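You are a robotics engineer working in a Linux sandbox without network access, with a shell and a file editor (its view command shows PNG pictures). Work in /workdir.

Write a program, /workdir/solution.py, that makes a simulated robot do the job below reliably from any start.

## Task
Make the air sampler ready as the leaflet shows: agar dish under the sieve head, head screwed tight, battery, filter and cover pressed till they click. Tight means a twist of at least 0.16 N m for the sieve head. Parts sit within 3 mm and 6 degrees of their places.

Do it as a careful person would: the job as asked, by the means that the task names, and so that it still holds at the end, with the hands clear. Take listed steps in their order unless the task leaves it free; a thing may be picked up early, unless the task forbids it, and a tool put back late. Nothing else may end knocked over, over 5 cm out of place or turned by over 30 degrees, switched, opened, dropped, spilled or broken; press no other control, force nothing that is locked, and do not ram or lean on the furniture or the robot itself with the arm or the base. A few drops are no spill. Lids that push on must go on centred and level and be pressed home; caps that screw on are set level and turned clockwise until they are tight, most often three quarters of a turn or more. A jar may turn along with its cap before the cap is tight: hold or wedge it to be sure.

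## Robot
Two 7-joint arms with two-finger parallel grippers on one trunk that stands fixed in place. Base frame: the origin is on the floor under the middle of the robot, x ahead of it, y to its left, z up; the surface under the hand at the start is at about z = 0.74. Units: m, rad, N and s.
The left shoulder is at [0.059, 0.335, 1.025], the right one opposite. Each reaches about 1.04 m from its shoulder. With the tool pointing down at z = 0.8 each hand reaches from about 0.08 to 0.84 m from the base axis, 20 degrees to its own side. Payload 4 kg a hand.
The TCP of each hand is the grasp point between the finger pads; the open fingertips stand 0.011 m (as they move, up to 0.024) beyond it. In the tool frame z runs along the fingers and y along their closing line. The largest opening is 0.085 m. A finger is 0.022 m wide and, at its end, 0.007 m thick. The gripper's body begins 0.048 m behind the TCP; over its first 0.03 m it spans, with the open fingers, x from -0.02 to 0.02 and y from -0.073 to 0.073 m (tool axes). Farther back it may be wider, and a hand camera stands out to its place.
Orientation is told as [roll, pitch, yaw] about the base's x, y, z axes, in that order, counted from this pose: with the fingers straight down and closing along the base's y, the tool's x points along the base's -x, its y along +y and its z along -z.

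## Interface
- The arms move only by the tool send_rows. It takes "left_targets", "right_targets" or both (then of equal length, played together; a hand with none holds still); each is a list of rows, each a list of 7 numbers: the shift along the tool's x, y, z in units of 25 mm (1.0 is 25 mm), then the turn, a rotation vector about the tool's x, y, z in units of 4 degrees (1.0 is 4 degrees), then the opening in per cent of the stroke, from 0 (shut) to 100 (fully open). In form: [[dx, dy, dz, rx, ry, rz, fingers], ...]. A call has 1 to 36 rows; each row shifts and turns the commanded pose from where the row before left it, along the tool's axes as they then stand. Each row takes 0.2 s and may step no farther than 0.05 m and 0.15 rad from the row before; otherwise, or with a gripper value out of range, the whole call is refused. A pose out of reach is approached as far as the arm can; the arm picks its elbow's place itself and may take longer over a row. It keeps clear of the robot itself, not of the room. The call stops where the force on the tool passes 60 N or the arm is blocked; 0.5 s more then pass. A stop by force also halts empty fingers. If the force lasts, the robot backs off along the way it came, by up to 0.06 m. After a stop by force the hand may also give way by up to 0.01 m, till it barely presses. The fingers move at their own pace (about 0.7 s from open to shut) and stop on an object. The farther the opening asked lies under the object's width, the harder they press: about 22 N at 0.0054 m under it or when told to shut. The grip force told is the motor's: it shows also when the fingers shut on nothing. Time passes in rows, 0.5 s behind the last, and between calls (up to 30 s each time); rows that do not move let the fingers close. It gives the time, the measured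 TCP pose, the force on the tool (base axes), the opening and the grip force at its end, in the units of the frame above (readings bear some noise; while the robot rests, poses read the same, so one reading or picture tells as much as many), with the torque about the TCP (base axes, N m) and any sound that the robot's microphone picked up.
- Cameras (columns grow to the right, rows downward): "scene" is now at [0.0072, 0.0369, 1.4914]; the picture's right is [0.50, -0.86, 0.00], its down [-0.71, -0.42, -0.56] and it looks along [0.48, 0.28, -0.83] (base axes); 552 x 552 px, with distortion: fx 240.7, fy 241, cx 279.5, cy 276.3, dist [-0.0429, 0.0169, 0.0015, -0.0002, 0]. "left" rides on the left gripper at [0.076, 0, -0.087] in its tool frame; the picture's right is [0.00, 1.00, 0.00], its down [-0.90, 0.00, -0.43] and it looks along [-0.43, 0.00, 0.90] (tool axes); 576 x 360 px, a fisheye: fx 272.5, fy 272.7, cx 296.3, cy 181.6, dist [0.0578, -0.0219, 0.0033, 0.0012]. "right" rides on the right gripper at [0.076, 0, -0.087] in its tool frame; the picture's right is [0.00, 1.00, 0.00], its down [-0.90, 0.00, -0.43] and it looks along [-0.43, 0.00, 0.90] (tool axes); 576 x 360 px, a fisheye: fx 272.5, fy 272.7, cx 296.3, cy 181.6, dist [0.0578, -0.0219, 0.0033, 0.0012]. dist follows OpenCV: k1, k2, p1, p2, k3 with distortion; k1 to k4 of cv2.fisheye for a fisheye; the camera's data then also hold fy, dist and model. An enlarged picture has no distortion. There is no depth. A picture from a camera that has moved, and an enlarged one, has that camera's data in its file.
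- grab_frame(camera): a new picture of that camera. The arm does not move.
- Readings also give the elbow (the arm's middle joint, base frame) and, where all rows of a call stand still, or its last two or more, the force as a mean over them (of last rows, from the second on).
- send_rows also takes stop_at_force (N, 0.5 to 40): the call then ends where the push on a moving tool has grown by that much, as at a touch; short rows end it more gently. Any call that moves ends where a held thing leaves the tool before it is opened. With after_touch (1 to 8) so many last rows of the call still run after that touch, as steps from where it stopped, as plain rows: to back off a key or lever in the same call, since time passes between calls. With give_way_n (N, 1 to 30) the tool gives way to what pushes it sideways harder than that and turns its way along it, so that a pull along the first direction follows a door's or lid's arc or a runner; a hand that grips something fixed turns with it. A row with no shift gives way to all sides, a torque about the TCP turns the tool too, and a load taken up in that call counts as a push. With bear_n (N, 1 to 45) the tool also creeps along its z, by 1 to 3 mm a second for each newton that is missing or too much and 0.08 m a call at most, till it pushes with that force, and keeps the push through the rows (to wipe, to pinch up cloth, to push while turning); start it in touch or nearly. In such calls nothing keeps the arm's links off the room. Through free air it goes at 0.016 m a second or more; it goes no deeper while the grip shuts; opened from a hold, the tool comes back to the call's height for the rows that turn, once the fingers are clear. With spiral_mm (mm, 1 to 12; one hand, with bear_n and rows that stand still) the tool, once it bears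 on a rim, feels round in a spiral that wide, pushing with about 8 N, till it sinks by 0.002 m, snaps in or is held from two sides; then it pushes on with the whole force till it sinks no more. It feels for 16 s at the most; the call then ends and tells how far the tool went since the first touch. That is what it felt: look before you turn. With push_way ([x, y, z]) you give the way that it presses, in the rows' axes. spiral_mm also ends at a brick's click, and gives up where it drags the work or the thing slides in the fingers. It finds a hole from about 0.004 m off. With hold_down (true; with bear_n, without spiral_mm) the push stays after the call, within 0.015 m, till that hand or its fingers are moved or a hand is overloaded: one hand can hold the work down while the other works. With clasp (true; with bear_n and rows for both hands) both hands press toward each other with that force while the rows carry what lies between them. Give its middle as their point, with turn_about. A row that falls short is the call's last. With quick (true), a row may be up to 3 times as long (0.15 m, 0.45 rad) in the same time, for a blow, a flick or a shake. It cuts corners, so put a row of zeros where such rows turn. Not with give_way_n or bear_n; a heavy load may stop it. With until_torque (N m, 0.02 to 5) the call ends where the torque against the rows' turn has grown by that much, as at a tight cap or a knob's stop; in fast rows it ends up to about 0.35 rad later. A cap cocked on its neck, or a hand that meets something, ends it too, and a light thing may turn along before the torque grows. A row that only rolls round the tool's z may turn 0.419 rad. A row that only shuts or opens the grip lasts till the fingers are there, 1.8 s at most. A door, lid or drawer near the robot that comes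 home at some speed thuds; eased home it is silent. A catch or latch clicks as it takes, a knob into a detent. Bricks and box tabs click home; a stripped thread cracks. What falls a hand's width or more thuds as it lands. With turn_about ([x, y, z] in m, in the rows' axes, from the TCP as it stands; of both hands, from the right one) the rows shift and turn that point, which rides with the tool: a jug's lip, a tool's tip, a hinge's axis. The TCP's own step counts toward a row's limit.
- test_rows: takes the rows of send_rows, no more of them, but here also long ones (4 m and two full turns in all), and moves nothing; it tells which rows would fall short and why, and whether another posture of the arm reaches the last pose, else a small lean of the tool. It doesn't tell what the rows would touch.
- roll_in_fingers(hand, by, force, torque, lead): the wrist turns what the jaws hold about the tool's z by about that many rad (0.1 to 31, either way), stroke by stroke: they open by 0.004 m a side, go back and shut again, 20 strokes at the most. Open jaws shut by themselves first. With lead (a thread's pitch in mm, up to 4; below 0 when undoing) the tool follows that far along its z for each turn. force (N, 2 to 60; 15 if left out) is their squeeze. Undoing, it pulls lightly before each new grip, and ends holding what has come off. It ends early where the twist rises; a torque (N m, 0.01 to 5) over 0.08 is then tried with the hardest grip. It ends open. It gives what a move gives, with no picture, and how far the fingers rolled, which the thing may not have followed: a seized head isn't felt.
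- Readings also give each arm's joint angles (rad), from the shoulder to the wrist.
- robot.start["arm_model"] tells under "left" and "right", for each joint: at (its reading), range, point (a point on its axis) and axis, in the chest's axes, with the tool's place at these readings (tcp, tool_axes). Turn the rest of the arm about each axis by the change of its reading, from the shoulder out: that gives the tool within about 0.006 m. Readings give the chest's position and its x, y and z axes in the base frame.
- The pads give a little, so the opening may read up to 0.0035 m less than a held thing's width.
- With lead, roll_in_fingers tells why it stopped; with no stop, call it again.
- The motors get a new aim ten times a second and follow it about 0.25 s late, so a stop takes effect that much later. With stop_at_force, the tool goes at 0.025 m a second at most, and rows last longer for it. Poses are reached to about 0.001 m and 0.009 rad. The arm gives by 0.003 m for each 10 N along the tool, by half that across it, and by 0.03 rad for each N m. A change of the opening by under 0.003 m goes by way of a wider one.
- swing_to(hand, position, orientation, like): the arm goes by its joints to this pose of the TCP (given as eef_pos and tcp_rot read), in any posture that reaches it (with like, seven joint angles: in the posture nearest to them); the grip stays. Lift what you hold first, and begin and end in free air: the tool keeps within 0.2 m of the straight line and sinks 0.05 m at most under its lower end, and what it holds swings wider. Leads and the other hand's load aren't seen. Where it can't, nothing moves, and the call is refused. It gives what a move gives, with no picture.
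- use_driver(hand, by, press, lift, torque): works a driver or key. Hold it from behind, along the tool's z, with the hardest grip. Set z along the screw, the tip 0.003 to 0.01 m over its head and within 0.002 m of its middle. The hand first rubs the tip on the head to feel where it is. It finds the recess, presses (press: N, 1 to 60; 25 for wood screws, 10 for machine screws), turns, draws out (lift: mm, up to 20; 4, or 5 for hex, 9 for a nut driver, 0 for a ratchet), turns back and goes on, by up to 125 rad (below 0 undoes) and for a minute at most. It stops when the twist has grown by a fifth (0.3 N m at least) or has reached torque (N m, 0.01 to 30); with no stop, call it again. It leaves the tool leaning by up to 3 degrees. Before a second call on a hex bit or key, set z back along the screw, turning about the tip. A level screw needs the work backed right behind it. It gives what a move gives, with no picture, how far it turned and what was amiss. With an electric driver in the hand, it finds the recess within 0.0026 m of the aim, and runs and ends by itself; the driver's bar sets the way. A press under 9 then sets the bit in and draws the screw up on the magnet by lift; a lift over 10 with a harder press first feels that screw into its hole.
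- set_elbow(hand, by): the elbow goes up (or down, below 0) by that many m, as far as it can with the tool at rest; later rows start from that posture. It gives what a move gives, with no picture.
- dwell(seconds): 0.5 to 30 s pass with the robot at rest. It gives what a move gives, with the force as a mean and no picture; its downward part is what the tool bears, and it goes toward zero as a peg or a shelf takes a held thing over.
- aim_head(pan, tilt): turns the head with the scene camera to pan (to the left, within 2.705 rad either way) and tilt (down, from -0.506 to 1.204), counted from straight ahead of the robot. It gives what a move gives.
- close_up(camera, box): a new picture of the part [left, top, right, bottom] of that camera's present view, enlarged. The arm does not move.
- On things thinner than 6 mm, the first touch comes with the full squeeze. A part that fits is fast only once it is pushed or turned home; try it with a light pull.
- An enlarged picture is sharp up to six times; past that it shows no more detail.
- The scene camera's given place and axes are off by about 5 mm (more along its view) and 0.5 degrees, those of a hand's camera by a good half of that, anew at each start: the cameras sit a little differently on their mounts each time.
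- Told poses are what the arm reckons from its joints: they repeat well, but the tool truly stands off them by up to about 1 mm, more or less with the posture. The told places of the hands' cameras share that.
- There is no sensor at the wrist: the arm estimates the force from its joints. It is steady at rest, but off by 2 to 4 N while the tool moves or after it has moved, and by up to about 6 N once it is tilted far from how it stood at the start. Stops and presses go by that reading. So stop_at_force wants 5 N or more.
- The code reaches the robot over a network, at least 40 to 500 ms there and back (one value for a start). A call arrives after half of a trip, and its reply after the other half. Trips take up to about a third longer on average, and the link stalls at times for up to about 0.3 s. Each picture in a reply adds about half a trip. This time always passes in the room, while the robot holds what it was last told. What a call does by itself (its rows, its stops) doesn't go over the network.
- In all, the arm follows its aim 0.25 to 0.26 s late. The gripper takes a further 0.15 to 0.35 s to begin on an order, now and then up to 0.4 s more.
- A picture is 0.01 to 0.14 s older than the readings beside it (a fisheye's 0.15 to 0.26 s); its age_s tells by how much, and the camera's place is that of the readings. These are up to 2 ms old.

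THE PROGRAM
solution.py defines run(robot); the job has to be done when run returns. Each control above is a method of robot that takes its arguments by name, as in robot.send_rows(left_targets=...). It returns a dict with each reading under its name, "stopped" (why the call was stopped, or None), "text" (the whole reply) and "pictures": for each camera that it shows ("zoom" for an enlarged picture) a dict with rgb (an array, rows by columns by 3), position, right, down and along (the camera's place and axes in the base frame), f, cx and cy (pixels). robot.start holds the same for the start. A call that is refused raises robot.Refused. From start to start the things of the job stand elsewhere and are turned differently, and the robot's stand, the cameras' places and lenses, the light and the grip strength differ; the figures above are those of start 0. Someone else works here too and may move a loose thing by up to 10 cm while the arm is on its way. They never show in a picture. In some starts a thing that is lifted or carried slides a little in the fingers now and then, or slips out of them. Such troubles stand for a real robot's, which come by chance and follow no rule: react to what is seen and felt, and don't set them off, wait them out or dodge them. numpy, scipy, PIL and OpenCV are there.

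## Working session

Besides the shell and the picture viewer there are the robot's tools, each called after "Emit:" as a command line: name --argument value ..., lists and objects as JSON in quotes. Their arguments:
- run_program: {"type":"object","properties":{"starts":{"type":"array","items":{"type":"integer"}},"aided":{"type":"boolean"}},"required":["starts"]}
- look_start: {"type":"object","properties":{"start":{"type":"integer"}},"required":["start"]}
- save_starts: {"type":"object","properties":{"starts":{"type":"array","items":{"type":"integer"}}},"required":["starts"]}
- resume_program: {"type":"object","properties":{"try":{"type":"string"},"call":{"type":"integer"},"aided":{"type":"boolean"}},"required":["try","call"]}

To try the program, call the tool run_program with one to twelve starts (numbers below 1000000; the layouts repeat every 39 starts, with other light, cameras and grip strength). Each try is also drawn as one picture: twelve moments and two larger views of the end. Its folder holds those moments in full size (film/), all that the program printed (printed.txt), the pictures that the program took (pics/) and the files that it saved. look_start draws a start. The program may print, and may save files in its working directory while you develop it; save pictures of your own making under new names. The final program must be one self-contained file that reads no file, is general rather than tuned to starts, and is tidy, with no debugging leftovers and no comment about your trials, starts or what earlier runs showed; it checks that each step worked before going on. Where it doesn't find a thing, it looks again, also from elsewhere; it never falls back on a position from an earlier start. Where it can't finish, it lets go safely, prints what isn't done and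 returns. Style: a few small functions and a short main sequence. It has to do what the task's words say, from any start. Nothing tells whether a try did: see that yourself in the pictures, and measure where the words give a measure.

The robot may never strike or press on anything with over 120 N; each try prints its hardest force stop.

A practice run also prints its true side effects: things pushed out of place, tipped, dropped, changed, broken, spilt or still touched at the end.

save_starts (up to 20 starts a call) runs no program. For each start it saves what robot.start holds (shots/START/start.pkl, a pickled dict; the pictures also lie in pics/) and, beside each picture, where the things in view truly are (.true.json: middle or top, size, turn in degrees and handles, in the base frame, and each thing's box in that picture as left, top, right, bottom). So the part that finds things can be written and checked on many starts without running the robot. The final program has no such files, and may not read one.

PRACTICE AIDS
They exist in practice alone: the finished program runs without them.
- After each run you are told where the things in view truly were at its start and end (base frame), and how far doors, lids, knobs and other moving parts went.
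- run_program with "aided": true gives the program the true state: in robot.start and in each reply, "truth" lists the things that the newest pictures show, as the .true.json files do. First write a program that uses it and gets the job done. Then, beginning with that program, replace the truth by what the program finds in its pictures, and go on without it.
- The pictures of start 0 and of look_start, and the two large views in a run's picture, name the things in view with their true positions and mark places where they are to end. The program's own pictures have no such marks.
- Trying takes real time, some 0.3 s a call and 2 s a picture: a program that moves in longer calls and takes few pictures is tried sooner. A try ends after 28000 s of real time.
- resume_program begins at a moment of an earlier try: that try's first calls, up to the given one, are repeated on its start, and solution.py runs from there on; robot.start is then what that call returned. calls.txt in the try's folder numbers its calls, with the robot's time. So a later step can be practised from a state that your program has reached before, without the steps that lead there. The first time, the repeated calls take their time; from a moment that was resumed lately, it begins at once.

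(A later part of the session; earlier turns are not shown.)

Emit:
run_program --starts '[20,21,22,23,24,25,26,27,28,29,30,31]'

```text
start 20: the program ran to its end; ended at 381 s after 171 calls; force stops 0; side effects: none; picture: runs/028_start20/film.png
truly, at the start (base frame, m): air sampler middle [0.563, -0.039, 0.772], turned 123.0 degrees; agar dish middle [0.487, -0.148, 0.747], turned 150.0 degrees; battery pack middle [0.746, 0.179, 0.765], turned -175.0 degrees; exhaust filter middle [0.65, 0.103, 0.764], turned -95.0 degrees; sieve head middle [0.713, 0.03, 0.756], turned -87.0 degrees; dust cover middle [0.458, -0.243, 0.753], turned 91.0 degrees; leaflet middle [0.717, -0.154, 0.887], turned -135.0 degrees
truly, at the end (base frame, m): air sampler middle [0.563, -0.039, 0.772], turned 122.0 degrees; agar dish middle [0.534, 0.007, 0.807], turned 152.0 degrees; battery pack middle [0.6, -0.096, 0.814], turned 122.0 degrees; exhaust filter middle [0.57, -0.049, 0.814], turned -93.0 degrees; sieve head middle [0.534, 0.008, 0.808], turned -85.0 degrees; dust cover middle [0.534, 0.008, 0.831], turned 93.0 degrees
The air sampler is ready.

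start 21: the program ran to its end; ended at 398 s after 172 calls; force stops 0; side effects: none; picture: runs/028_start21/film.png
truly, at the start (base frame, m): air sampler middle [0.623, -0.061, 0.772], turned 32.0 degrees; agar dish middle [0.406, -0.131, 0.747], turned -56.0 degrees; battery pack middle [0.806, 0.167, 0.765], turned -34.0 degrees; exhaust filter middle [0.735, 0.114, 0.764], turned -127.0 degrees; sieve head middle [0.343, -0.216, 0.756], turned -96.0 degrees; dust cover middle [0.422, -0.318, 0.753], turned -94.0 degrees; leaflet middle [0.698, -0.207, 0.887], turned -136.0 degrees
truly, at the end (base frame, m): air sampler middle [0.623, -0.061, 0.772], turned 32.0 degrees; agar dish middle [0.67, -0.032, 0.807], turned -74.0 degrees; battery pack middle [0.565, -0.097, 0.813], turned 32.0 degrees; exhaust filter middle [0.613, -0.067, 0.814], turned -126.0 degrees; sieve head middle [0.67, -0.032, 0.808], turned -103.0 degrees; dust cover middle [0.67, -0.032, 0.831], turned -124.0 degrees
truly, parts that move: sample box right lid wing turns from 90 (shut) to 0 (open) degrees: 0 at the start, 0 to 0 on the way, 0 at the end; sample box right back ear turns from 90 (shut) to 0 (open) degrees: 0 at the start, 0 to 0 on the way, 0 at the end
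The air sampler is ready.

start 22: the program ran to its end; ended at 344 s after 176 calls; force stops 0; side effects: none; picture: runs/028_start22/film.png
truly, at the start (base frame, m): air sampler middle [0.517, -0.092, 0.772], turned -30.0 degrees; agar dish middle [0.57, 0.026, 0.747], turned 78.0 degrees; battery pack middle [0.643, 0.055, 0.765], turned -121.0 degrees; exhaust filter middle [0.619, 0.141, 0.764], turned 40.0 degrees; sieve head middle [0.434, -0.253, 0.756], turned -118.0 degrees; dust cover middle [0.331, -0.195, 0.753], turned 16.0 degrees; leaflet middle [0.724, -0.144, 0.887], turned -135.0 degrees
truly, at the end (base frame, m): air sampler middle [0.517, -0.092, 0.772], turned -30.0 degrees; agar dish middle [0.565, -0.12, 0.807], turned 77.0 degrees; battery pack middle [0.458, -0.058, 0.813], turned 149.0 degrees; exhaust filter middle [0.506, -0.086, 0.814], turned 41.0 degrees; sieve head middle [0.564, -0.12, 0.808], turned -168.0 degrees; dust cover middle [0.564, -0.12, 0.831], turned 19.0 degrees
The air sampler is ready.

start 23: the program ran to its end; ended at 400 s after 195 calls; force stops 0; side effects: none; picture: runs/028_start23/film.png
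truly, at the start (base frame, m): air sampler middle [0.563, -0.144, 0.772], turned 46.0 degrees; agar dish middle [0.417, -0.282, 0.747], turned -116.0 degrees; battery pack middle [0.693, 0.132, 0.765], turned 13.0 degrees; exhaust filter middle [0.663, -0.015, 0.764], turned 49.0 degrees; sieve head middle [0.473, -0.051, 0.756], turned 113.0 degrees; dust cover middle [0.294, -0.233, 0.753], turned -108.0 degrees; leaflet middle [0.788, -0.118, 0.887], turned -138.0 degrees
truly, at the end (base frame, m): air sampler middle [0.563, -0.143, 0.772], turned 46.0 degrees; agar dish middle [0.601, -0.104, 0.807], turned -111.0 degrees; battery pack middle [0.516, -0.192, 0.813], turned 46.0 degrees; exhaust filter middle [0.555, -0.152, 0.814], turned 55.0 degrees; sieve head middle [0.602, -0.104, 0.808], turned 102.0 degrees; dust cover middle [0.602, -0.104, 0.831], turned -96.0 degrees
Trouble: stopped in row 8 (right hand): the held thing left the tool; the commanded pose is now the measured one
The air sampler is ready.

start 24: the program ran to its end; ended at 317 s after 165 calls; force stops 0; side effects: none; picture: runs/028_start24/film.png
truly, at the start (base frame, m): air sampler middle [0.576, 0.204, 0.772], turned 122.0 degrees; agar dish middle [0.36, -0.024, 0.747], turned -11.0 degrees; battery pack middle [0.69, 0.274, 0.765], turned 149.0 degrees; exhaust filter middle [0.729, 0.207, 0.764], turned 20.0 degrees; sieve head middle [0.498, 0.04, 0.756], turned -116.0 degrees; dust cover middle [0.434, 0.107, 0.753], turned 22.0 degrees; leaflet middle [0.724, -0.003, 0.887], turned -135.0 degrees
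truly, at the end (base frame, m): air sampler middle [0.576, 0.204, 0.772], turned 122.0 degrees; agar dish middle [0.548, 0.251, 0.807], turned -10.0 degrees; battery pack middle [0.612, 0.146, 0.814], turned 122.0 degrees; exhaust filter middle [0.583, 0.194, 0.814], turned 15.0 degrees; sieve head middle [0.547, 0.251, 0.808], turned -119.0 degrees; dust cover middle [0.547, 0.251, 0.831], turned 25.0 degrees
The air sampler is ready.

start 25: the program ran to its end; ended at 373 s after 166 calls; force stops 0; side effects: none; picture: runs/028_start25/film.png
truly, at the start (base frame, m): air sampler middle [0.684, -0.086, 0.772], turned -129.0 degrees; agar dish middle [0.59, -0.376, 0.747], turned 164.0 degrees; battery pack middle [0.565, -0.01, 0.765], turned 56.0 degrees; exhaust filter middle [0.626, 0.051, 0.764], turned -140.0 degrees; sieve head middle [0.505, -0.138, 0.756], turned -62.0 degrees; dust cover middle [0.423, -0.236, 0.753], turned -174.0 degrees; leaflet middle [0.806, -0.183, 0.887], turned -133.0 degrees
truly, at the end (base frame, m): air sampler middle [0.684, -0.086, 0.772], turned -129.0 degrees; agar dish middle [0.65, -0.129, 0.807], turned 165.0 degrees; battery pack middle [0.726, -0.033, 0.814], turned 51.0 degrees; exhaust filter middle [0.691, -0.076, 0.814], turned -142.0 degrees; sieve head middle [0.649, -0.129, 0.808], turned -60.0 degrees; dust cover middle [0.649, -0.129, 0.831], turned -175.0 degrees
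The air sampler is ready.

start 26: the program ran to its end; ended at 453 s after 192 calls; force stops 0; side effects: none; picture: runs/028_start26/film.png
truly, at the start (base frame, m): air sampler middle [0.626, 0.048, 0.772], turned -117.0 degrees; agar dish middle [0.424, -0.033, 0.747], turned -54.0 degrees; battery pack middle [0.497, 0.112, 0.765], turned 103.0 degrees; exhaust filter middle [0.73, 0.348, 0.764], turned -91.0 degrees; sieve head middle [0.515, -0.108, 0.756], turned 41.0 degrees; dust cover middle [0.342, -0.112, 0.753], turned -129.0 degrees; leaflet middle [0.724, -0.073, 0.887], turned -135.0 degrees
truly, at the end (base frame, m): air sampler middle [0.626, 0.048, 0.772], turned -117.0 degrees; agar dish middle [0.601, -0.001, 0.807], turned -51.0 degrees; battery pack middle [0.656, 0.109, 0.813], turned 63.0 degrees; exhaust filter middle [0.631, 0.059, 0.814], turned 175.0 degrees; sieve head middle [0.601, -0.001, 0.808], turned 44.0 degrees; dust cover middle [0.601, -0.001, 0.831], turned -123.0 degrees
truly, parts that move: sample box right back ear turns from 90 (shut) to 0 (open) degrees: 0 at the start, 0 to 0 on the way, 0 at the end; sample box right lid wing turns from 90 (shut) to 0 (open) degrees: 0 at the start, 0 to 0 on the way, 0 at the end; sample box right side turns from 90 (shut) to 0 (open) degrees: 0 at the start, 0 to 0 on the way, 0 at the end; sample box right front ear turns from 90 (shut) to 0 (open) degrees: -0 at the start, -0 to -0 on the way, -0 at the end
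Trouble: the filter is no longer where it was
The air sampler is ready.

start 27: the program ran to its end; ended at 391 s after 184 calls; force stops 0; side effects: none; picture: runs/028_start27/film.png
truly, at the start (base frame, m): air sampler middle [0.578, 0.039, 0.772], turned -145.0 degrees; agar dish middle [0.344, -0.163, 0.747], turned 113.0 degrees; battery pack middle [0.747, 0.304, 0.765], turned 151.0 degrees; exhaust filter middle [0.759, 0.105, 0.764], turned 124.0 degrees; sieve head middle [0.402, 0.107, 0.756], turned -24.0 degrees; dust cover middle [0.389, -0.048, 0.753], turned -175.0 degrees; leaflet middle [0.731, -0.069, 0.887], turned -135.0 degrees
truly, at the end (base frame, m): air sampler middle [0.578, 0.039, 0.772], turned -145.0 degrees; agar dish middle [0.533, 0.007, 0.807], turned 108.0 degrees; battery pack middle [0.633, 0.078, 0.813], turned -145.0 degrees; exhaust filter middle [0.587, 0.046, 0.814], turned 119.0 degrees; sieve head middle [0.533, 0.007, 0.808], turned -29.0 degrees; dust cover middle [0.533, 0.007, 0.831], turned -172.0 degrees
truly, parts that move: sample box right back ear turns from 90 (shut) to 0 (open) degrees: 0 at the start, 0 to 0 on the way, 0 at the end; sample box right lid wing turns from 90 (shut) to 0 (open) degrees: 0 at the start, 0 to 0 on the way, 0 at the end; sample box right side turns from 90 (shut) to 0 (open) degrees: 0 at the start, 0 to 0 on the way, 0 at the end
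The air sampler is ready.

start 28: the program ran to its end; ended at 351 s after 173 calls; force stops 0; side effects: none; picture: runs/028_start28/film.png
truly, at the start (base frame, m): air sampler middle [0.669, -0.044, 0.772], turned -129.0 degrees; agar dish middle [0.432, -0.251, 0.747], turned -38.0 degrees; battery pack middle [0.62, 0.049, 0.765], turned -124.0 degrees; exhaust filter middle [0.8, 0.117, 0.764], turned -106.0 degrees; sieve head middle [0.451, -0.089, 0.756], turned 141.0 degrees; dust cover middle [0.539, -0.155, 0.753], turned -1.0 degrees; leaflet middle [0.813, -0.104, 0.887], turned -136.0 degrees
truly, at the end (base frame, m): air sampler middle [0.669, -0.044, 0.772], turned -129.0 degrees; agar dish middle [0.635, -0.086, 0.807], turned -37.0 degrees; battery pack middle [0.711, 0.009, 0.813], turned -129.0 degrees; exhaust filter middle [0.676, -0.035, 0.814], turned -84.0 degrees; sieve head middle [0.634, -0.087, 0.808], turned 142.0 degrees; dust cover middle [0.634, -0.087, 0.831], turned 0.0 degrees
The air sampler is ready.

start 29: the program ran to its end; ended at 418 s after 185 calls; force stops 0; side effects: none; picture: runs/028_start29/film.png
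truly, at the start (base frame, m): air sampler middle [0.667, 0.1, 0.772], turned -115.0 degrees; agar dish middle [0.467, -0.055, 0.747], turned 130.0 degrees; battery pack middle [0.541, -0.008, 0.765], turned -107.0 degrees; exhaust filter middle [0.733, 0.268, 0.764], turned -59.0 degrees; sieve head middle [0.604, 0.224, 0.756], turned 137.0 degrees; dust cover middle [0.496, -0.185, 0.753], turned 99.0 degrees; leaflet middle [0.759, -0.038, 0.887], turned -135.0 degrees
truly, at the end (base frame, m): air sampler middle [0.667, 0.1, 0.772], turned -115.0 degrees; agar dish middle [0.644, 0.049, 0.807], turned 128.0 degrees; battery pack middle [0.696, 0.161, 0.814], turned -115.0 degrees; exhaust filter middle [0.672, 0.11, 0.814], turned -54.0 degrees; sieve head middle [0.644, 0.05, 0.808], turned 143.0 degrees; dust cover middle [0.644, 0.05, 0.831], turned 95.0 degrees
The air sampler is ready.

start 30: the program ran to its end; ended at 475 s after 191 calls; force stops 0; side effects: none; picture: runs/028_start30/film.png
truly, at the start (base frame, m): air sampler middle [0.529, 0.075, 0.772], turned -120.0 degrees; agar dish middle [0.461, -0.123, 0.747], turned 18.0 degrees; battery pack middle [0.742, 0.209, 0.765], turned -59.0 degrees; exhaust filter middle [0.727, 0.107, 0.764], turned -58.0 degrees; sieve head middle [0.429, -0.046, 0.756], turned 131.0 degrees; dust cover middle [0.283, -0.101, 0.753], turned 42.0 degrees; leaflet middle [0.717, -0.063, 0.887], turned -136.0 degrees
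truly, at the end (base frame, m): air sampler middle [0.529, 0.075, 0.772], turned -120.0 degrees; agar dish middle [0.501, 0.027, 0.807], turned 17.0 degrees; battery pack middle [0.563, 0.134, 0.813], turned -120.0 degrees; exhaust filter middle [0.535, 0.086, 0.814], turned -37.0 degrees; sieve head middle [0.502, 0.028, 0.808], turned 131.0 degrees; dust cover middle [0.502, 0.028, 0.831], turned 40.0 degrees
Trouble: the filter is no longer where it was
The air sampler is ready.

start 31: the program ran to its end; ended at 331 s after 164 calls; force stops 0; side effects: none; picture: runs/028_start31/film.png
truly, at the start (base frame, m): air sampler middle [0.349, 0.478, 0.772], turned 23.0 degrees; agar dish middle [0.276, 0.15, 0.747], turned -157.0 degrees; battery pack middle [0.38, 0.345, 0.765], turned -64.0 degrees; exhaust filter middle [0.251, 0.626, 0.764], turned 89.0 degrees; sieve head middle [0.39, 0.227, 0.756], turned 146.0 degrees; dust cover middle [0.496, 0.085, 0.753], turned -56.0 degrees; leaflet middle [0.536, 0.457, 0.887], turned -90.0 degrees
truly, at the end (base frame, m): air sampler middle [0.349, 0.478, 0.772], turned 23.0 degrees; agar dish middle [0.4, 0.5, 0.807], turned 167.0 degrees; battery pack middle [0.287, 0.451, 0.813], turned 23.0 degrees; exhaust filter middle [0.338, 0.473, 0.814], turned 91.0 degrees; sieve head middle [0.4, 0.5, 0.808], turned 163.0 degrees; dust cover middle [0.4, 0.5, 0.831], turned -57.0 degrees; tin middle [0.128, 0.93, 0.748], turned -90.0 degrees
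The air sampler is ready.
```

```bash
cd /workdir && cmp solution.py tmp/final_v1.py && echo same && wc -l solution.py && ls -d runs/028* && for s in 23 26 30; do echo "== $s"; cat runs/028_start$s/printed.txt; ls runs/028_start$s; done
```

```text
same
1301 solution.py
runs/028_start20
runs/028_start21
runs/028_start22
runs/028_start23
runs/028_start24
runs/028_start25
runs/028_start26
runs/028_start27
runs/028_start28
runs/028_start29
runs/028_start30
runs/028_start31
== 23
Trouble: stopped in row 8 (right hand): the held thing left the tool; the commanded pose is now the measured one
The air sampler is ready.
calls.txt
film
film.png
pics
printed.txt
solution.py
== 26
Trouble: the filter is no longer where it was
The air sampler is ready.
calls.txt
film
film.png
pics
printed.txt
solution.py
== 30
Trouble: the filter is no longer where it was
The air sampler is ready.
calls.txt
film
film.png
pics
printed.txt
solution.py
```

```bash
cd /workdir && sed -n 1,450p solution.py
```

```text
"""Makes the air sampler ready in the leaflet's order: battery, filter, dish, sieve head, cover.

Things are modelled as a few rounded blocks. The same blocks serve to find them in pictures, to
measure them by their outlines and to keep the hands clear of them. Poses are 4 x 4 matrices.
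"""
from collections import Counter, namedtuple
from copy import copy
from functools import lru_cache
from itertools import product

import cv2
import numpy as np
from numpy.linalg import inv
from scipy.spatial.transform import Rotation

MM = 0.001
TABLE_Z = 0.74
UP = np.array([0.0, 0.0, 1.0])
TOOL_DOWN = np.diag([-1.0, 1.0, -1.0, 1.0])


# ------------------------------------------------------------------------------------- shapes

Solid = namedtuple("Solid", "colour x y low high half_x half_y corner bevel under wall")


def block(colour, length, width, low, high, x=0, y=0, corner=0, bevel=0, under=0, wall=np.inf):
    """An upright block in mm, rounded at its corners, its upper edge and its under edge."""
    sizes = (x, y, low, high, length / 2, width / 2, corner, bevel, under, wall)
    return Solid(colour, *(MM * size for size in sizes))


def disc(colour, diameter, low, high, **details):
    return block(colour, diameter, diameter, low, high, corner=diameter / 2, **details)


SHAPES = {
    "table": [block("table", 780, 425, -1, 0)],
    "leaflet": [block("print", 426, 245, -4, 2, y=182.5), block("not table", 420, 70, -3, 0, y=35)],
    "sampler": [block("white", 200, 96, 4, 48, corner=6, bevel=6, under=6),
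                block("dark", 33, 55, 48, 63, x=-68), disc("dark", 33, 48, 60, x=-12),
                disc("metal", 58, 48, 51, x=55, bevel=1), disc(None, 47, 51, 65, x=55)],
    "battery": [block("yellow", 22, 44, 0, 40, under=1.6), block("black", 22.4, 44.4, 40, 46),
                block("yellow", 22, 44, 46, 50.7, bevel=1.6)],
    "filter": [disc("blue", 31.9, 44.2, 49, bevel=1), disc("blue", 31.9, 11, 15),
               disc("white", 31.9, 15, 44.2), disc("blue", 17, 0, 11)],
    "dish": [disc("red", 35.9, 6, 6.1), disc("rim", 36.9, 15.1, 15.11),
             disc(None, 36, 0, 6), disc(None, 38, 0, 15, wall=1)],
    "head": [disc("metal", 52.6, 32.2, 32.21), disc("holes", 35.3, 32.2, 32.21), disc(None, 54.6, 0, 31.2)],
    "cover": [disc("green", 61.5, 0, 10, bevel=1.3), disc(None, 18, 10, 27)],
    "fallen dish": [disc("pink", 37.6, 0, 6), disc("white", 37.6, 6, 15)],
    "fallen head": [disc("metal", 55, 0, 32.2, bevel=1), disc("metal", 55.2, -0.1, -0.09),
                    disc("metal", 49.4, -0.1, -0.09), disc("holes", 35.3, 32.3, 32.31)],
}
FALLEN_LOOKS = {"dish": "fallen dish", "head": "fallen head"}
# What the hands keep away from, with a margin: in the table's, the leaflet's and the base frame.
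ROOM = [block(None, 3000, 900, -50, 0), block(None, 4000, 400, 0, 1500, y=395),
        block(None, 1000, 900, 0, 40, x=-1160), block(None, 200, 320, 0, 40, x=-590, y=-340),
        block(None, 1000, 400, 0, 320, x=-1090, y=215)]
BOARD = [block(None, 428, 330, -60, 4, y=150)]
TRUNK = [block(None, 270, 920, 840, 910), disc(None, 150, 900, 1600),
         disc(None, 140, 900, 1400, x=60, y=330), disc(None, 140, 900, 1400, x=60, y=-330)]
IDLE_HAND = [block(None, 175, 160, -400, 20, x=25, corner=50)]
# The grey flanks and the rubber faces of the open finger pads, in a frame along the closing line.
ACROSS = np.array([[1.0, 0, 0, 0], [0, 0, -1, 0], [0, 1, 0, 0], [0, 0, 0, 1]])
OPEN_PADS = [solid for side in (-1, 1) for solid in (
    block("metal", 0.01, 34.1, side * 46.6 - 2.5, side * 46.6 + 2.5, x=11, y=-9.55),
    block("black", 22.3, 44, side * 43.4 - 0.75, side * 43.4 + 0.75, y=-11, corner=5))]

# In the sampler's frame: a part's place along it, and the height of its foot at the mouth and when
# seated. Over the part's foot: the fingertips and the middle of the hold. Its widths to the fingers.
Part = namedtuple("Part", "x mouth seat tips hold widths")
PARTS = {name: Part(*(MM * np.array(size) for size in sizes)) for name, sizes in {
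    "battery": (-68, 63, 48, 21, 38, (44, 22)),
    "filter": (-12, 60, 49, 22, 37, (32,)),
    "dish": (55, 65, 60, 7.5, 13, (38,)),
    "head": (55, 65, 61, 15, 25, (54,)),
    "cover": (55, 84, 77, 13, 22, (18,)),
}.items()}
CLICKING = ("battery", "filter", "cover")
COLOURFUL = ("battery", "filter", "dish", "cover")


def fingertip(opening):
    """How far the fingertips stand beyond the TCP; the fingers swing on 57 mm links."""
    return np.sqrt(0.05715 ** 2 - (opening / 2 - 0.005) ** 2) - 0.0324


def finger_solids(opening):
    """Pad, back and knuckle of both fingers, in the tool frame."""
    tip, half = fingertip(opening) / MM, opening / 2 / MM
    layers = [(23, 0, 7.5, 38, 0), (18, 7, 14, 45, 7), (38, 2, 34, 100, 40)]
    return [block(None, width, outer - inner, tip - back, tip - front, y=side * (half + (inner + outer) / 2))
            for width, inner, outer, back, front in layers for side in (-1, 1)]


def hand_balls(opening):
    """Centres and radii of balls that fill the hand, its camera and the wrist, in the tool frame."""
    tip, half = fingertip(opening) / MM, opening / 2 / MM
    finger = [(x, half + 3.5, tip - 3.5, 4) for x in (-8, 0, 8)]
    finger += [(x, half + 7, tip - back, 7.5) for x in (-4, 4) for back in (14, 24, 34)]
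    finger += [(x, half + 18, tip - 54, 16) for x in (-4, 4)] + [(0, half / 2 + 33, -54, 20), (0, 50, -75, 22)]
    body = [(0, 0, -90, 42), (0, 0, -135, 46), (0, 0, -185, 48), (0, 0, -245, 50), (0, 0, -310, 60),
            (82, 0, -102, 27), (60, 0, -125, 22), (-48, 0, -125, 25), (50, 25, -170, 28), (50, -25, -170, 28)]
    balls = MM * np.array(body + finger + [(x, -y, z, radius) for x, y, z, radius in finger])
    return balls[:, :3], balls[:, 3]


# ----------------------------------------------------------------------------------- geometry

def frame(position=(0, 0, 0), yaw=0.0, pitch=0.0, roll=0.0):
    """A pose, or a stack of poses if the arguments are arrays."""
    angles = np.stack(np.broadcast_arrays(roll, pitch, yaw), -1)
    shape = np.broadcast_shapes(angles.shape, np.shape(position))[:-1]
    turn = Rotation.from_euler("xyz", angles.reshape(-1, 3)).as_matrix()
    pose = np.tile(np.eye(4), shape + (1, 1))
    pose[..., :3, :3] = turn.reshape(angles.shape + (3,))
    pose[..., :3, 3] = position
    return pose


def angles_of(pose):
    """Yaw, pitch and roll of a pose."""
    return Rotation.from_matrix(pose[:3, :3]).as_euler("ZYX")


def gap(pose, other):
    return np.linalg.norm(pose[..., :3, 3] - other[..., :3, 3], axis=-1)


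def grid(xs, ys, zs=(0.0,)):
    return np.stack(np.meshgrid(xs, ys, zs), -1).reshape(-1, 3)


def spins(count):
    """Turns about z, evenly spread over the circle."""
    return frame(yaw=np.arange(count) * 2 * np.pi / count)


def turn_between(poses, other):
    """Roughly the angle between poses."""
    return np.abs(poses - other)[..., :3, :3].max((-2, -1))


def combined(poses, others):
    """Each of some poses followed by each of some others."""
    return (poses[:, None] @ others).reshape(-1, 4, 4)


def shifted(pose, offset):
    return frame(offset) @ pose


def carry(pose, points):
    """Points given in the frame of a pose (or of each of a stack), in the frame outside it."""
    return points @ np.swapaxes(pose[..., :3, :3], -1, -2) + pose[..., None, :3, 3]


def distance_to(solid, points):
    """Signed distance from points, in the frame of a thing, to one of its solids."""
    dx = np.abs(points[..., 0] - solid.x) - solid.half_x + solid.corner
    dy = np.abs(points[..., 1] - solid.y) - solid.half_y + solid.corner
    side = np.hypot(dx.clip(0), dy.clip(0)) + np.maximum(dx, dy).clip(None, 0) - solid.corner
    side = np.maximum(side, -side - solid.wall)
    over = np.maximum(solid.low - points[..., 2], points[..., 2] - solid.high)
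    return np.hypot(side.clip(0), over.clip(0)) + np.maximum(side, over).clip(None, 0)


def distance(bodies, points):
    """Signed distance from points to the nearest of some (solids, pose) bodies."""
    nearest = np.ones(points.shape[:-1])
    for solids, pose in bodies:
        local = (points - pose[:3, 3]) @ pose[:3, :3]
        for solid in solids:
            nearest = np.minimum(nearest, distance_to(solid, local))
    return nearest


@lru_cache(maxsize=None)
def vertices(solid):
    """Points whose convex hull is the solid."""
    angle = (np.arange(64) + 0.5) * np.pi / 32
    way = np.stack([np.cos(angle), np.sin(angle)], 1)
    arc = [(1 - np.sin(a), 1 - np.cos(a)) for a in np.linspace(0, np.pi / 2, 5)]
    levels = ([(solid.high - solid.bevel * depth, solid.bevel * inset) for depth, inset in arc]
              + [(solid.low + solid.under * depth, solid.under * inset) for depth, inset in arc])
    rings = []
    for z, inset in levels:
        radius = max(solid.corner - inset, 0)
        core = np.array([solid.half_x, solid.half_y]) - inset - radius
        rings.append(np.c_[np.sign(way) * core + way * radius + [solid.x, solid.y], np.full(64, z)])
    return np.unique(np.vstack(rings), axis=0)


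def hull(solids):
    return np.vstack([vertices(solid) for solid in solids])


def height_of(name):
    return max(solid.high for solid in SHAPES[name])


def grounded(name, pose):
    """The pose, raised or lowered till the thing's lowest point is at height 0."""
    return shifted(pose, -carry(pose, hull(SHAPES[name]))[:, 2].min() * UP)


# ------------------------------------------------------------------------------------- vision

SPANS = (16, 10, 6, 4, 2.5, 2.5)    # how far off, in pixels, the rounds of a fit look for edges


def ramp(value, zero, one):
    return np.clip((value - zero) / (one - zero), 0, 1)


def colour_maps(rgb):
    """How much each pixel has each colour; the table, the bluest bright area, tells the light's cast."""
    image = cv2.GaussianBlur(rgb, (0, 0), 0.8) + 8
    red, blue = (np.log(image[..., k] / image[..., 1]) for k in (0, 2))
    light = image.mean(2)
    blueness = np.where((blue - red < 0.55) & (np.abs(blue + red) < 0.13) & (light > 80), blue - red, -1)
    table = blueness >= np.percentile(blueness, 97) - 0.18
    table &= light > 0.8 * np.percentile(light[table], 90)
    red, blue = red - np.median(red[table]) - 0.15, blue - np.median(blue[table]) + 0.18
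    light = light / np.median(light[table])
    plain = ramp(np.hypot(red, blue), 0.19, 0.11)
    maps = {
        "yellow": ramp(-blue, 0.3, 0.6) * ramp(np.abs(red - 0.15), 0.5, 0.3),
        "green": ramp(np.minimum(-red, -blue), 0.15, 0.3) * ramp(-red, 0.28, 0.45),
        "blue": ramp(blue - red, 0.62, 0.85) * ramp(blue, 0.2, 0.35),
        "red": ramp(red, 0.08, 0.25) * ramp(blue, -0.4, -0.2),
        "pink": ramp(red, -0.01, 0.05) * ramp(np.hypot(red, blue - 0.05), 0.25, 0.18) * ramp(light, 0.5, 0.7),
        "white": plain * ramp(light, 0.6, 0.85),
        "metal": plain * ramp(light, 0.3, 0.5),
        "dark": ramp(np.hypot(red, blue), 0.4, 0.25) * ramp(light, 0.95, 0.75),
        "black": ramp(light, 0.7, 0.5),
    }
    maps["table"] = ramp(np.hypot(red + 0.15, blue - 0.18), 0.18, 0.1) * ramp(light, 0.45, 0.6)
    maps["not table"] = 1 - maps["table"]
    maps["rim"] = cv2.GaussianBlur(light, (0, 0), 1.0) / cv2.GaussianBlur(light, (0, 0), 2.5) - 1
    maps["holes"] = -maps["rim"]
    maps["print"] = ramp(cv2.GaussianBlur(np.abs(maps["rim"]), (0, 0), 5), 0.006, 0.016) * maps["not table"]
    return maps


def camera_pose(picture):
    pose = np.eye(4)
    pose[:3] = np.transpose([picture[key] for key in ("right", "down", "along", "position")])
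    return pose


class View:
    """A picture, the pose of its camera and the bodies that screen a part of it."""

    def __init__(self, picture, pose=None, screens=()):
        self.picture, self.screens = picture, list(screens)
        self.pose = camera_pose(picture) if pose is None else pose
        self.rgb = picture["rgb"].astype(np.float32)
        self.maps = colour_maps(self.rgb)
        self.is_close = self.pose[2, 3] < TABLE_Z + 0.5

    def behind(self, bodies):
        view = copy(self)
        view.screens = self.screens + bodies
        return view

    def project(self, points):
        local = (points - self.pose[:3, 3]) @ self.pose[:3, :3]
        centre = np.array([self.picture["cx"], self.picture["cy"]]) - 0.5
        return local[..., :2] / local[..., 2:].clip(0.01) * self.picture["f"] + centre

    def holds(self, pixels):
        return ((pixels > 3) & (pixels < np.array(self.rgb.shape[1::-1]) - 4)).all(-1)

    def unhidden(self, points, bodies):
        rays = points + np.multiply.outer(np.geomspace(0.004, 0.8, 60), self.pose[:3, 3] - points)
        return distance(bodies, rays).min(0) > -0.2 * MM

    def shows(self, points):
        return self.holds(self.project(points)) & self.unhidden(points, self.screens)


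def sample(image, pixels):
    """Values of an image at rows of pixel positions."""
    return cv2.remap(image, pixels.astype(np.float32), None, cv2.INTER_LINEAR,
                     borderMode=cv2.BORDER_REPLICATE)


def outline(view, corners, pose):
    """Points on the silhouette round some corners of a thing, and their outward picture normals."""
    pixels = view.project(carry(pose, corners))
    loop = cv2.convexHull(pixels.astype(np.float32), returnPoints=False)[:, 0]
    start, end = loop, np.roll(loop, -1)
    sides = pixels[end] - pixels[start]
    lengths = np.linalg.norm(sides, axis=1) + 1e-9
    ends = np.cumsum(lengths)
    along = np.arange(0.5, ends[-1], max(3, ends[-1] / 250))
    k = np.searchsorted(ends, along)
    back = ((ends[k] - along) / lengths[k])[:, None]
    normals = np.c_[sides[k, 1], -sides[k, 0]] / lengths[k, None]
    return corners[start[k]] * back + corners[end[k]] * (1 - back), normals


def find_edges(view, colour, pixels, normals, span):
    """Along each normal, the nearby edge at which the colour ends, and how distinct it is."""
    steps = np.arange(-span - 3, span + 3.25, 0.5)
    lines = pixels[:, None] + steps[:, None] * normals[:, None]
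    across = normals[:, None, ::-1] * [1, -1]
    profile = sum(sample(view.rgb, lines + k * across) for k in (-1, 0, 1)) / 3
    slope = np.linalg.norm(np.roll(profile, -2, 1) - np.roll(profile, 2, 1), axis=2)
    share = sample(view.maps[colour], lines)
    gate = np.maximum(np.roll(share, 4, 1) * (1 - np.roll(share, -4, 1)), 0.3 * (span < 5))
    if colour == "metal":
        gate = 0.7
    elif colour in ("rim", "holes"):
        gate, slope = 1.0, 300 * share.clip(0)
    peak = (slope >= np.roll(slope, 1, 1)) & (slope > np.roll(slope, -1, 1)) & (np.abs(steps) <= span)
    merit = peak * gate * ramp(slope, 6, 40)
    rows, k = np.arange(len(pixels)), (merit * np.sqrt(slope) / (1 + (steps / span) ** 2)).argmax(1)
    before, at, after = (slope[rows, k + i] for i in (-1, 0, 1))
    offset = steps[k] + 0.25 * ((after - before) / (2 * at - before - after + 1e-6)).clip(-1, 1)
    return pixels + offset[:, None] * normals, merit[rows, k]


def match_outline(view, solids, pose, span):
    """Visible outline points of a thing, with their normals, matched pixels and weights."""
    matches = [(np.zeros((0, 3)), np.zeros((0, 2)), np.zeros((0, 2)), np.zeros(0))]
    for solid in solids:
        if solid.colour in (None, "print"):
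            continue
        points, normals = outline(view, vertices(solid), pose)
        pixels = view.project(carry(pose, points))
        in_front = view.screens + [([other for other in solids if other != solid], pose)]
        seen = view.holds(pixels) & view.unhidden(carry(pose, points), in_front)
        if seen.any():
            points, normals, pixels = points[seen], normals[seen], pixels[seen]
            matches.append((points, normals, *find_edges(view, solid.colour, pixels, normals, span)))
    return [np.concatenate(column) for column in zip(*matches)]


def fit(view, solids, guess, slack, axes=None, spans=SPANS):
    """Moves a thing till its outline lies on the picture's edges.

    slack is how unsure the guess is along and about the x, y and z of a frame (a level one by default).
    Gives the pose and the share of the visible outline that an edge bears out.
    """
    def moved(change):
        x, y, z, roll, pitch, yaw = np.moveaxis(change * slack, -1, 0)
        return axes @ frame(np.stack([x, y, z], -1), yaw, pitch, roll) @ inv(axes) @ guess

    axes = frame(guess[:3, 3]) if axes is None else axes
    change = np.zeros(6)
    for span in spans:
        points, normals, found, merit = match_outline(view, solids, moved(change), span)
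        if len(points) < 12:
            return guess, 0.0
        for _ in range(4):
            trials = moved(change + np.vstack([np.zeros(6), 0.01 * np.eye(6)]))
            errors = ((view.project(carry(trials, points)) - found) * normals).sum(-1)
            error, slopes = errors[0], (errors[1:] - errors[0]) / 0.01
            weighted = slopes * merit / (1 + (error / (0.2 * span)) ** 2) / span ** 2
            change = change - np.linalg.solve(weighted @ slopes.T + np.eye(6), weighted @ error + change)
    near_enough = np.clip(0.5 * MM * view.picture["f"] / gap(view.pose, guess), 1.2, 2)
    return moved(change), np.mean((merit > 0.08) & (np.abs(error) < near_enough))


def best_fit(fits):
    return max(fits, key=lambda result: result[1])


def refit(view, solids, pose, slack, axes=None):
    """Measures a thing anew, both as if it had moved a little and as if it had not."""
    return best_fit(fit(view, solids, pose, slack, axes, spans) for spans in (SPANS, SPANS[2:]))


def colour_score(view, solids, turn, places):
    """For a thing turned so at each place: how well it has its colours, and lacks them round about."""
    def share(colour, points):
        pixels = view.project(places[:, None] + points)
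        return cv2.remap(view.maps[colour], pixels.astype(np.float32), None, cv2.INTER_LINEAR).mean(1)

    middle, spread = shifted(turn, places.mean(0)), np.linspace(-0.92, 0.92, 7)
    coloured, shares, weights = [s for s in solids if s.colour not in (None, "rim", "holes")], 0, 1e-6
    for solid in coloured:
        points = grid(solid.x + solid.half_x * spread, solid.y + solid.half_y * spread,
                      np.linspace(solid.low, solid.high, 7)[1::2])
        points = points[distance_to(solid, points) < 1e-6]
        seen = view.unhidden(carry(middle, points), [([s for s in solids if s != solid], middle)])
        if seen.any():
            shares += seen.mean() * share(solid.colour, carry(turn, points[seen]))
            weights += seen.mean()
    points, normals = outline(view, hull(coloured), middle)
    halo = carry(turn, points) + (5 * MM + 0.06 * solids[0].half_x) * normals @ view.pose[:3, :2].T
    return shares / weights - 0.7 * share(solids[0].colour, halo[::len(halo) // 40 + 1])


def search(view, solids, places, turns, count, least_score):
    """The few most likely, distinct poses of a thing among some places and turns."""
    main, found = solids[0], []
    probes = grid([-0.4 * main.half_x, 0.4 * main.half_x], [-0.7 * main.half_y, 0.7 * main.half_y],
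                  [(main.low + main.high) / 2])
    middles = places + carry(np.array(turns), probes).mean((0, 1))
    to_colour = cv2.distanceTransform((view.maps[main.colour] < 0.3).astype(np.uint8), cv2.DIST_L2, 3)
    pixels = view.project(middles)
    near = view.holds(pixels)
    near[near] = (to_colour[tuple(pixels[near].astype(int).T[::-1])] / view.picture["f"]
                  * np.linalg.norm(middles[near] - view.pose[:3, 3], axis=1) < 0.05)
    places = places[near][view.shows(middles[near])]
    for turn in turns if len(places) else ():
        pixels = view.project(places[:, None] + carry(turn, probes))
        likely = places[(sample(view.maps[main.colour], pixels) * view.holds(pixels)).mean(1) > 0.3]
        if len(likely):
            scores = colour_score(view, solids, turn, likely)
            found += [(scores[k], shifted(turn, likely[k])) for k in np.argsort(-scores)[:max(40 // len(turns), 4)]]
    best = []
    for score, pose in sorted(found, key=lambda entry: -entry[0]):
        if score < least_score or len(best) == count:
            break
        if all(gap(pose, other) > 0.012 + 0.15 * main.half_x or turn_between(pose, other) > 0.6 for _, other in best):
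            best.append((score, pose))
    return best


# --------------------------------------------------------------------------------------- arms

class Trouble(Exception):
    """A step did not come out as it should."""


STROKE = 0.085
WIDE, NEAR = (180, 0), (125, 25)    # parts of a hand camera's view: half size and drop, in pixels


class Arm:
    """One arm with its gripper and camera."""

    def __init__(self, robot, side):
        self.robot, self.side, self.reply = robot, side, robot.start
        model = robot.start["arm_model"][side]
        points = np.array(model["point"] + [model["tcp"]]) + robot.start["chest position"]
        self.shoulder = np.r_[points[0, :2], points[1, 2]]
        self.links = np.linalg.norm(np.diff(points[1::2], axis=0), axis=1)
        self.sense = -np.sign(model["axis"][0][2])
        self.mount = inv(self.pose) @ camera_pose(robot.start["pictures"][side])
        self.mount_support = 0.0
        self.home = self.pose
        self.jaws = STROKE
        self.load = None        # the name of the held part
        self.grip = None        # its pose in the tool frame
```

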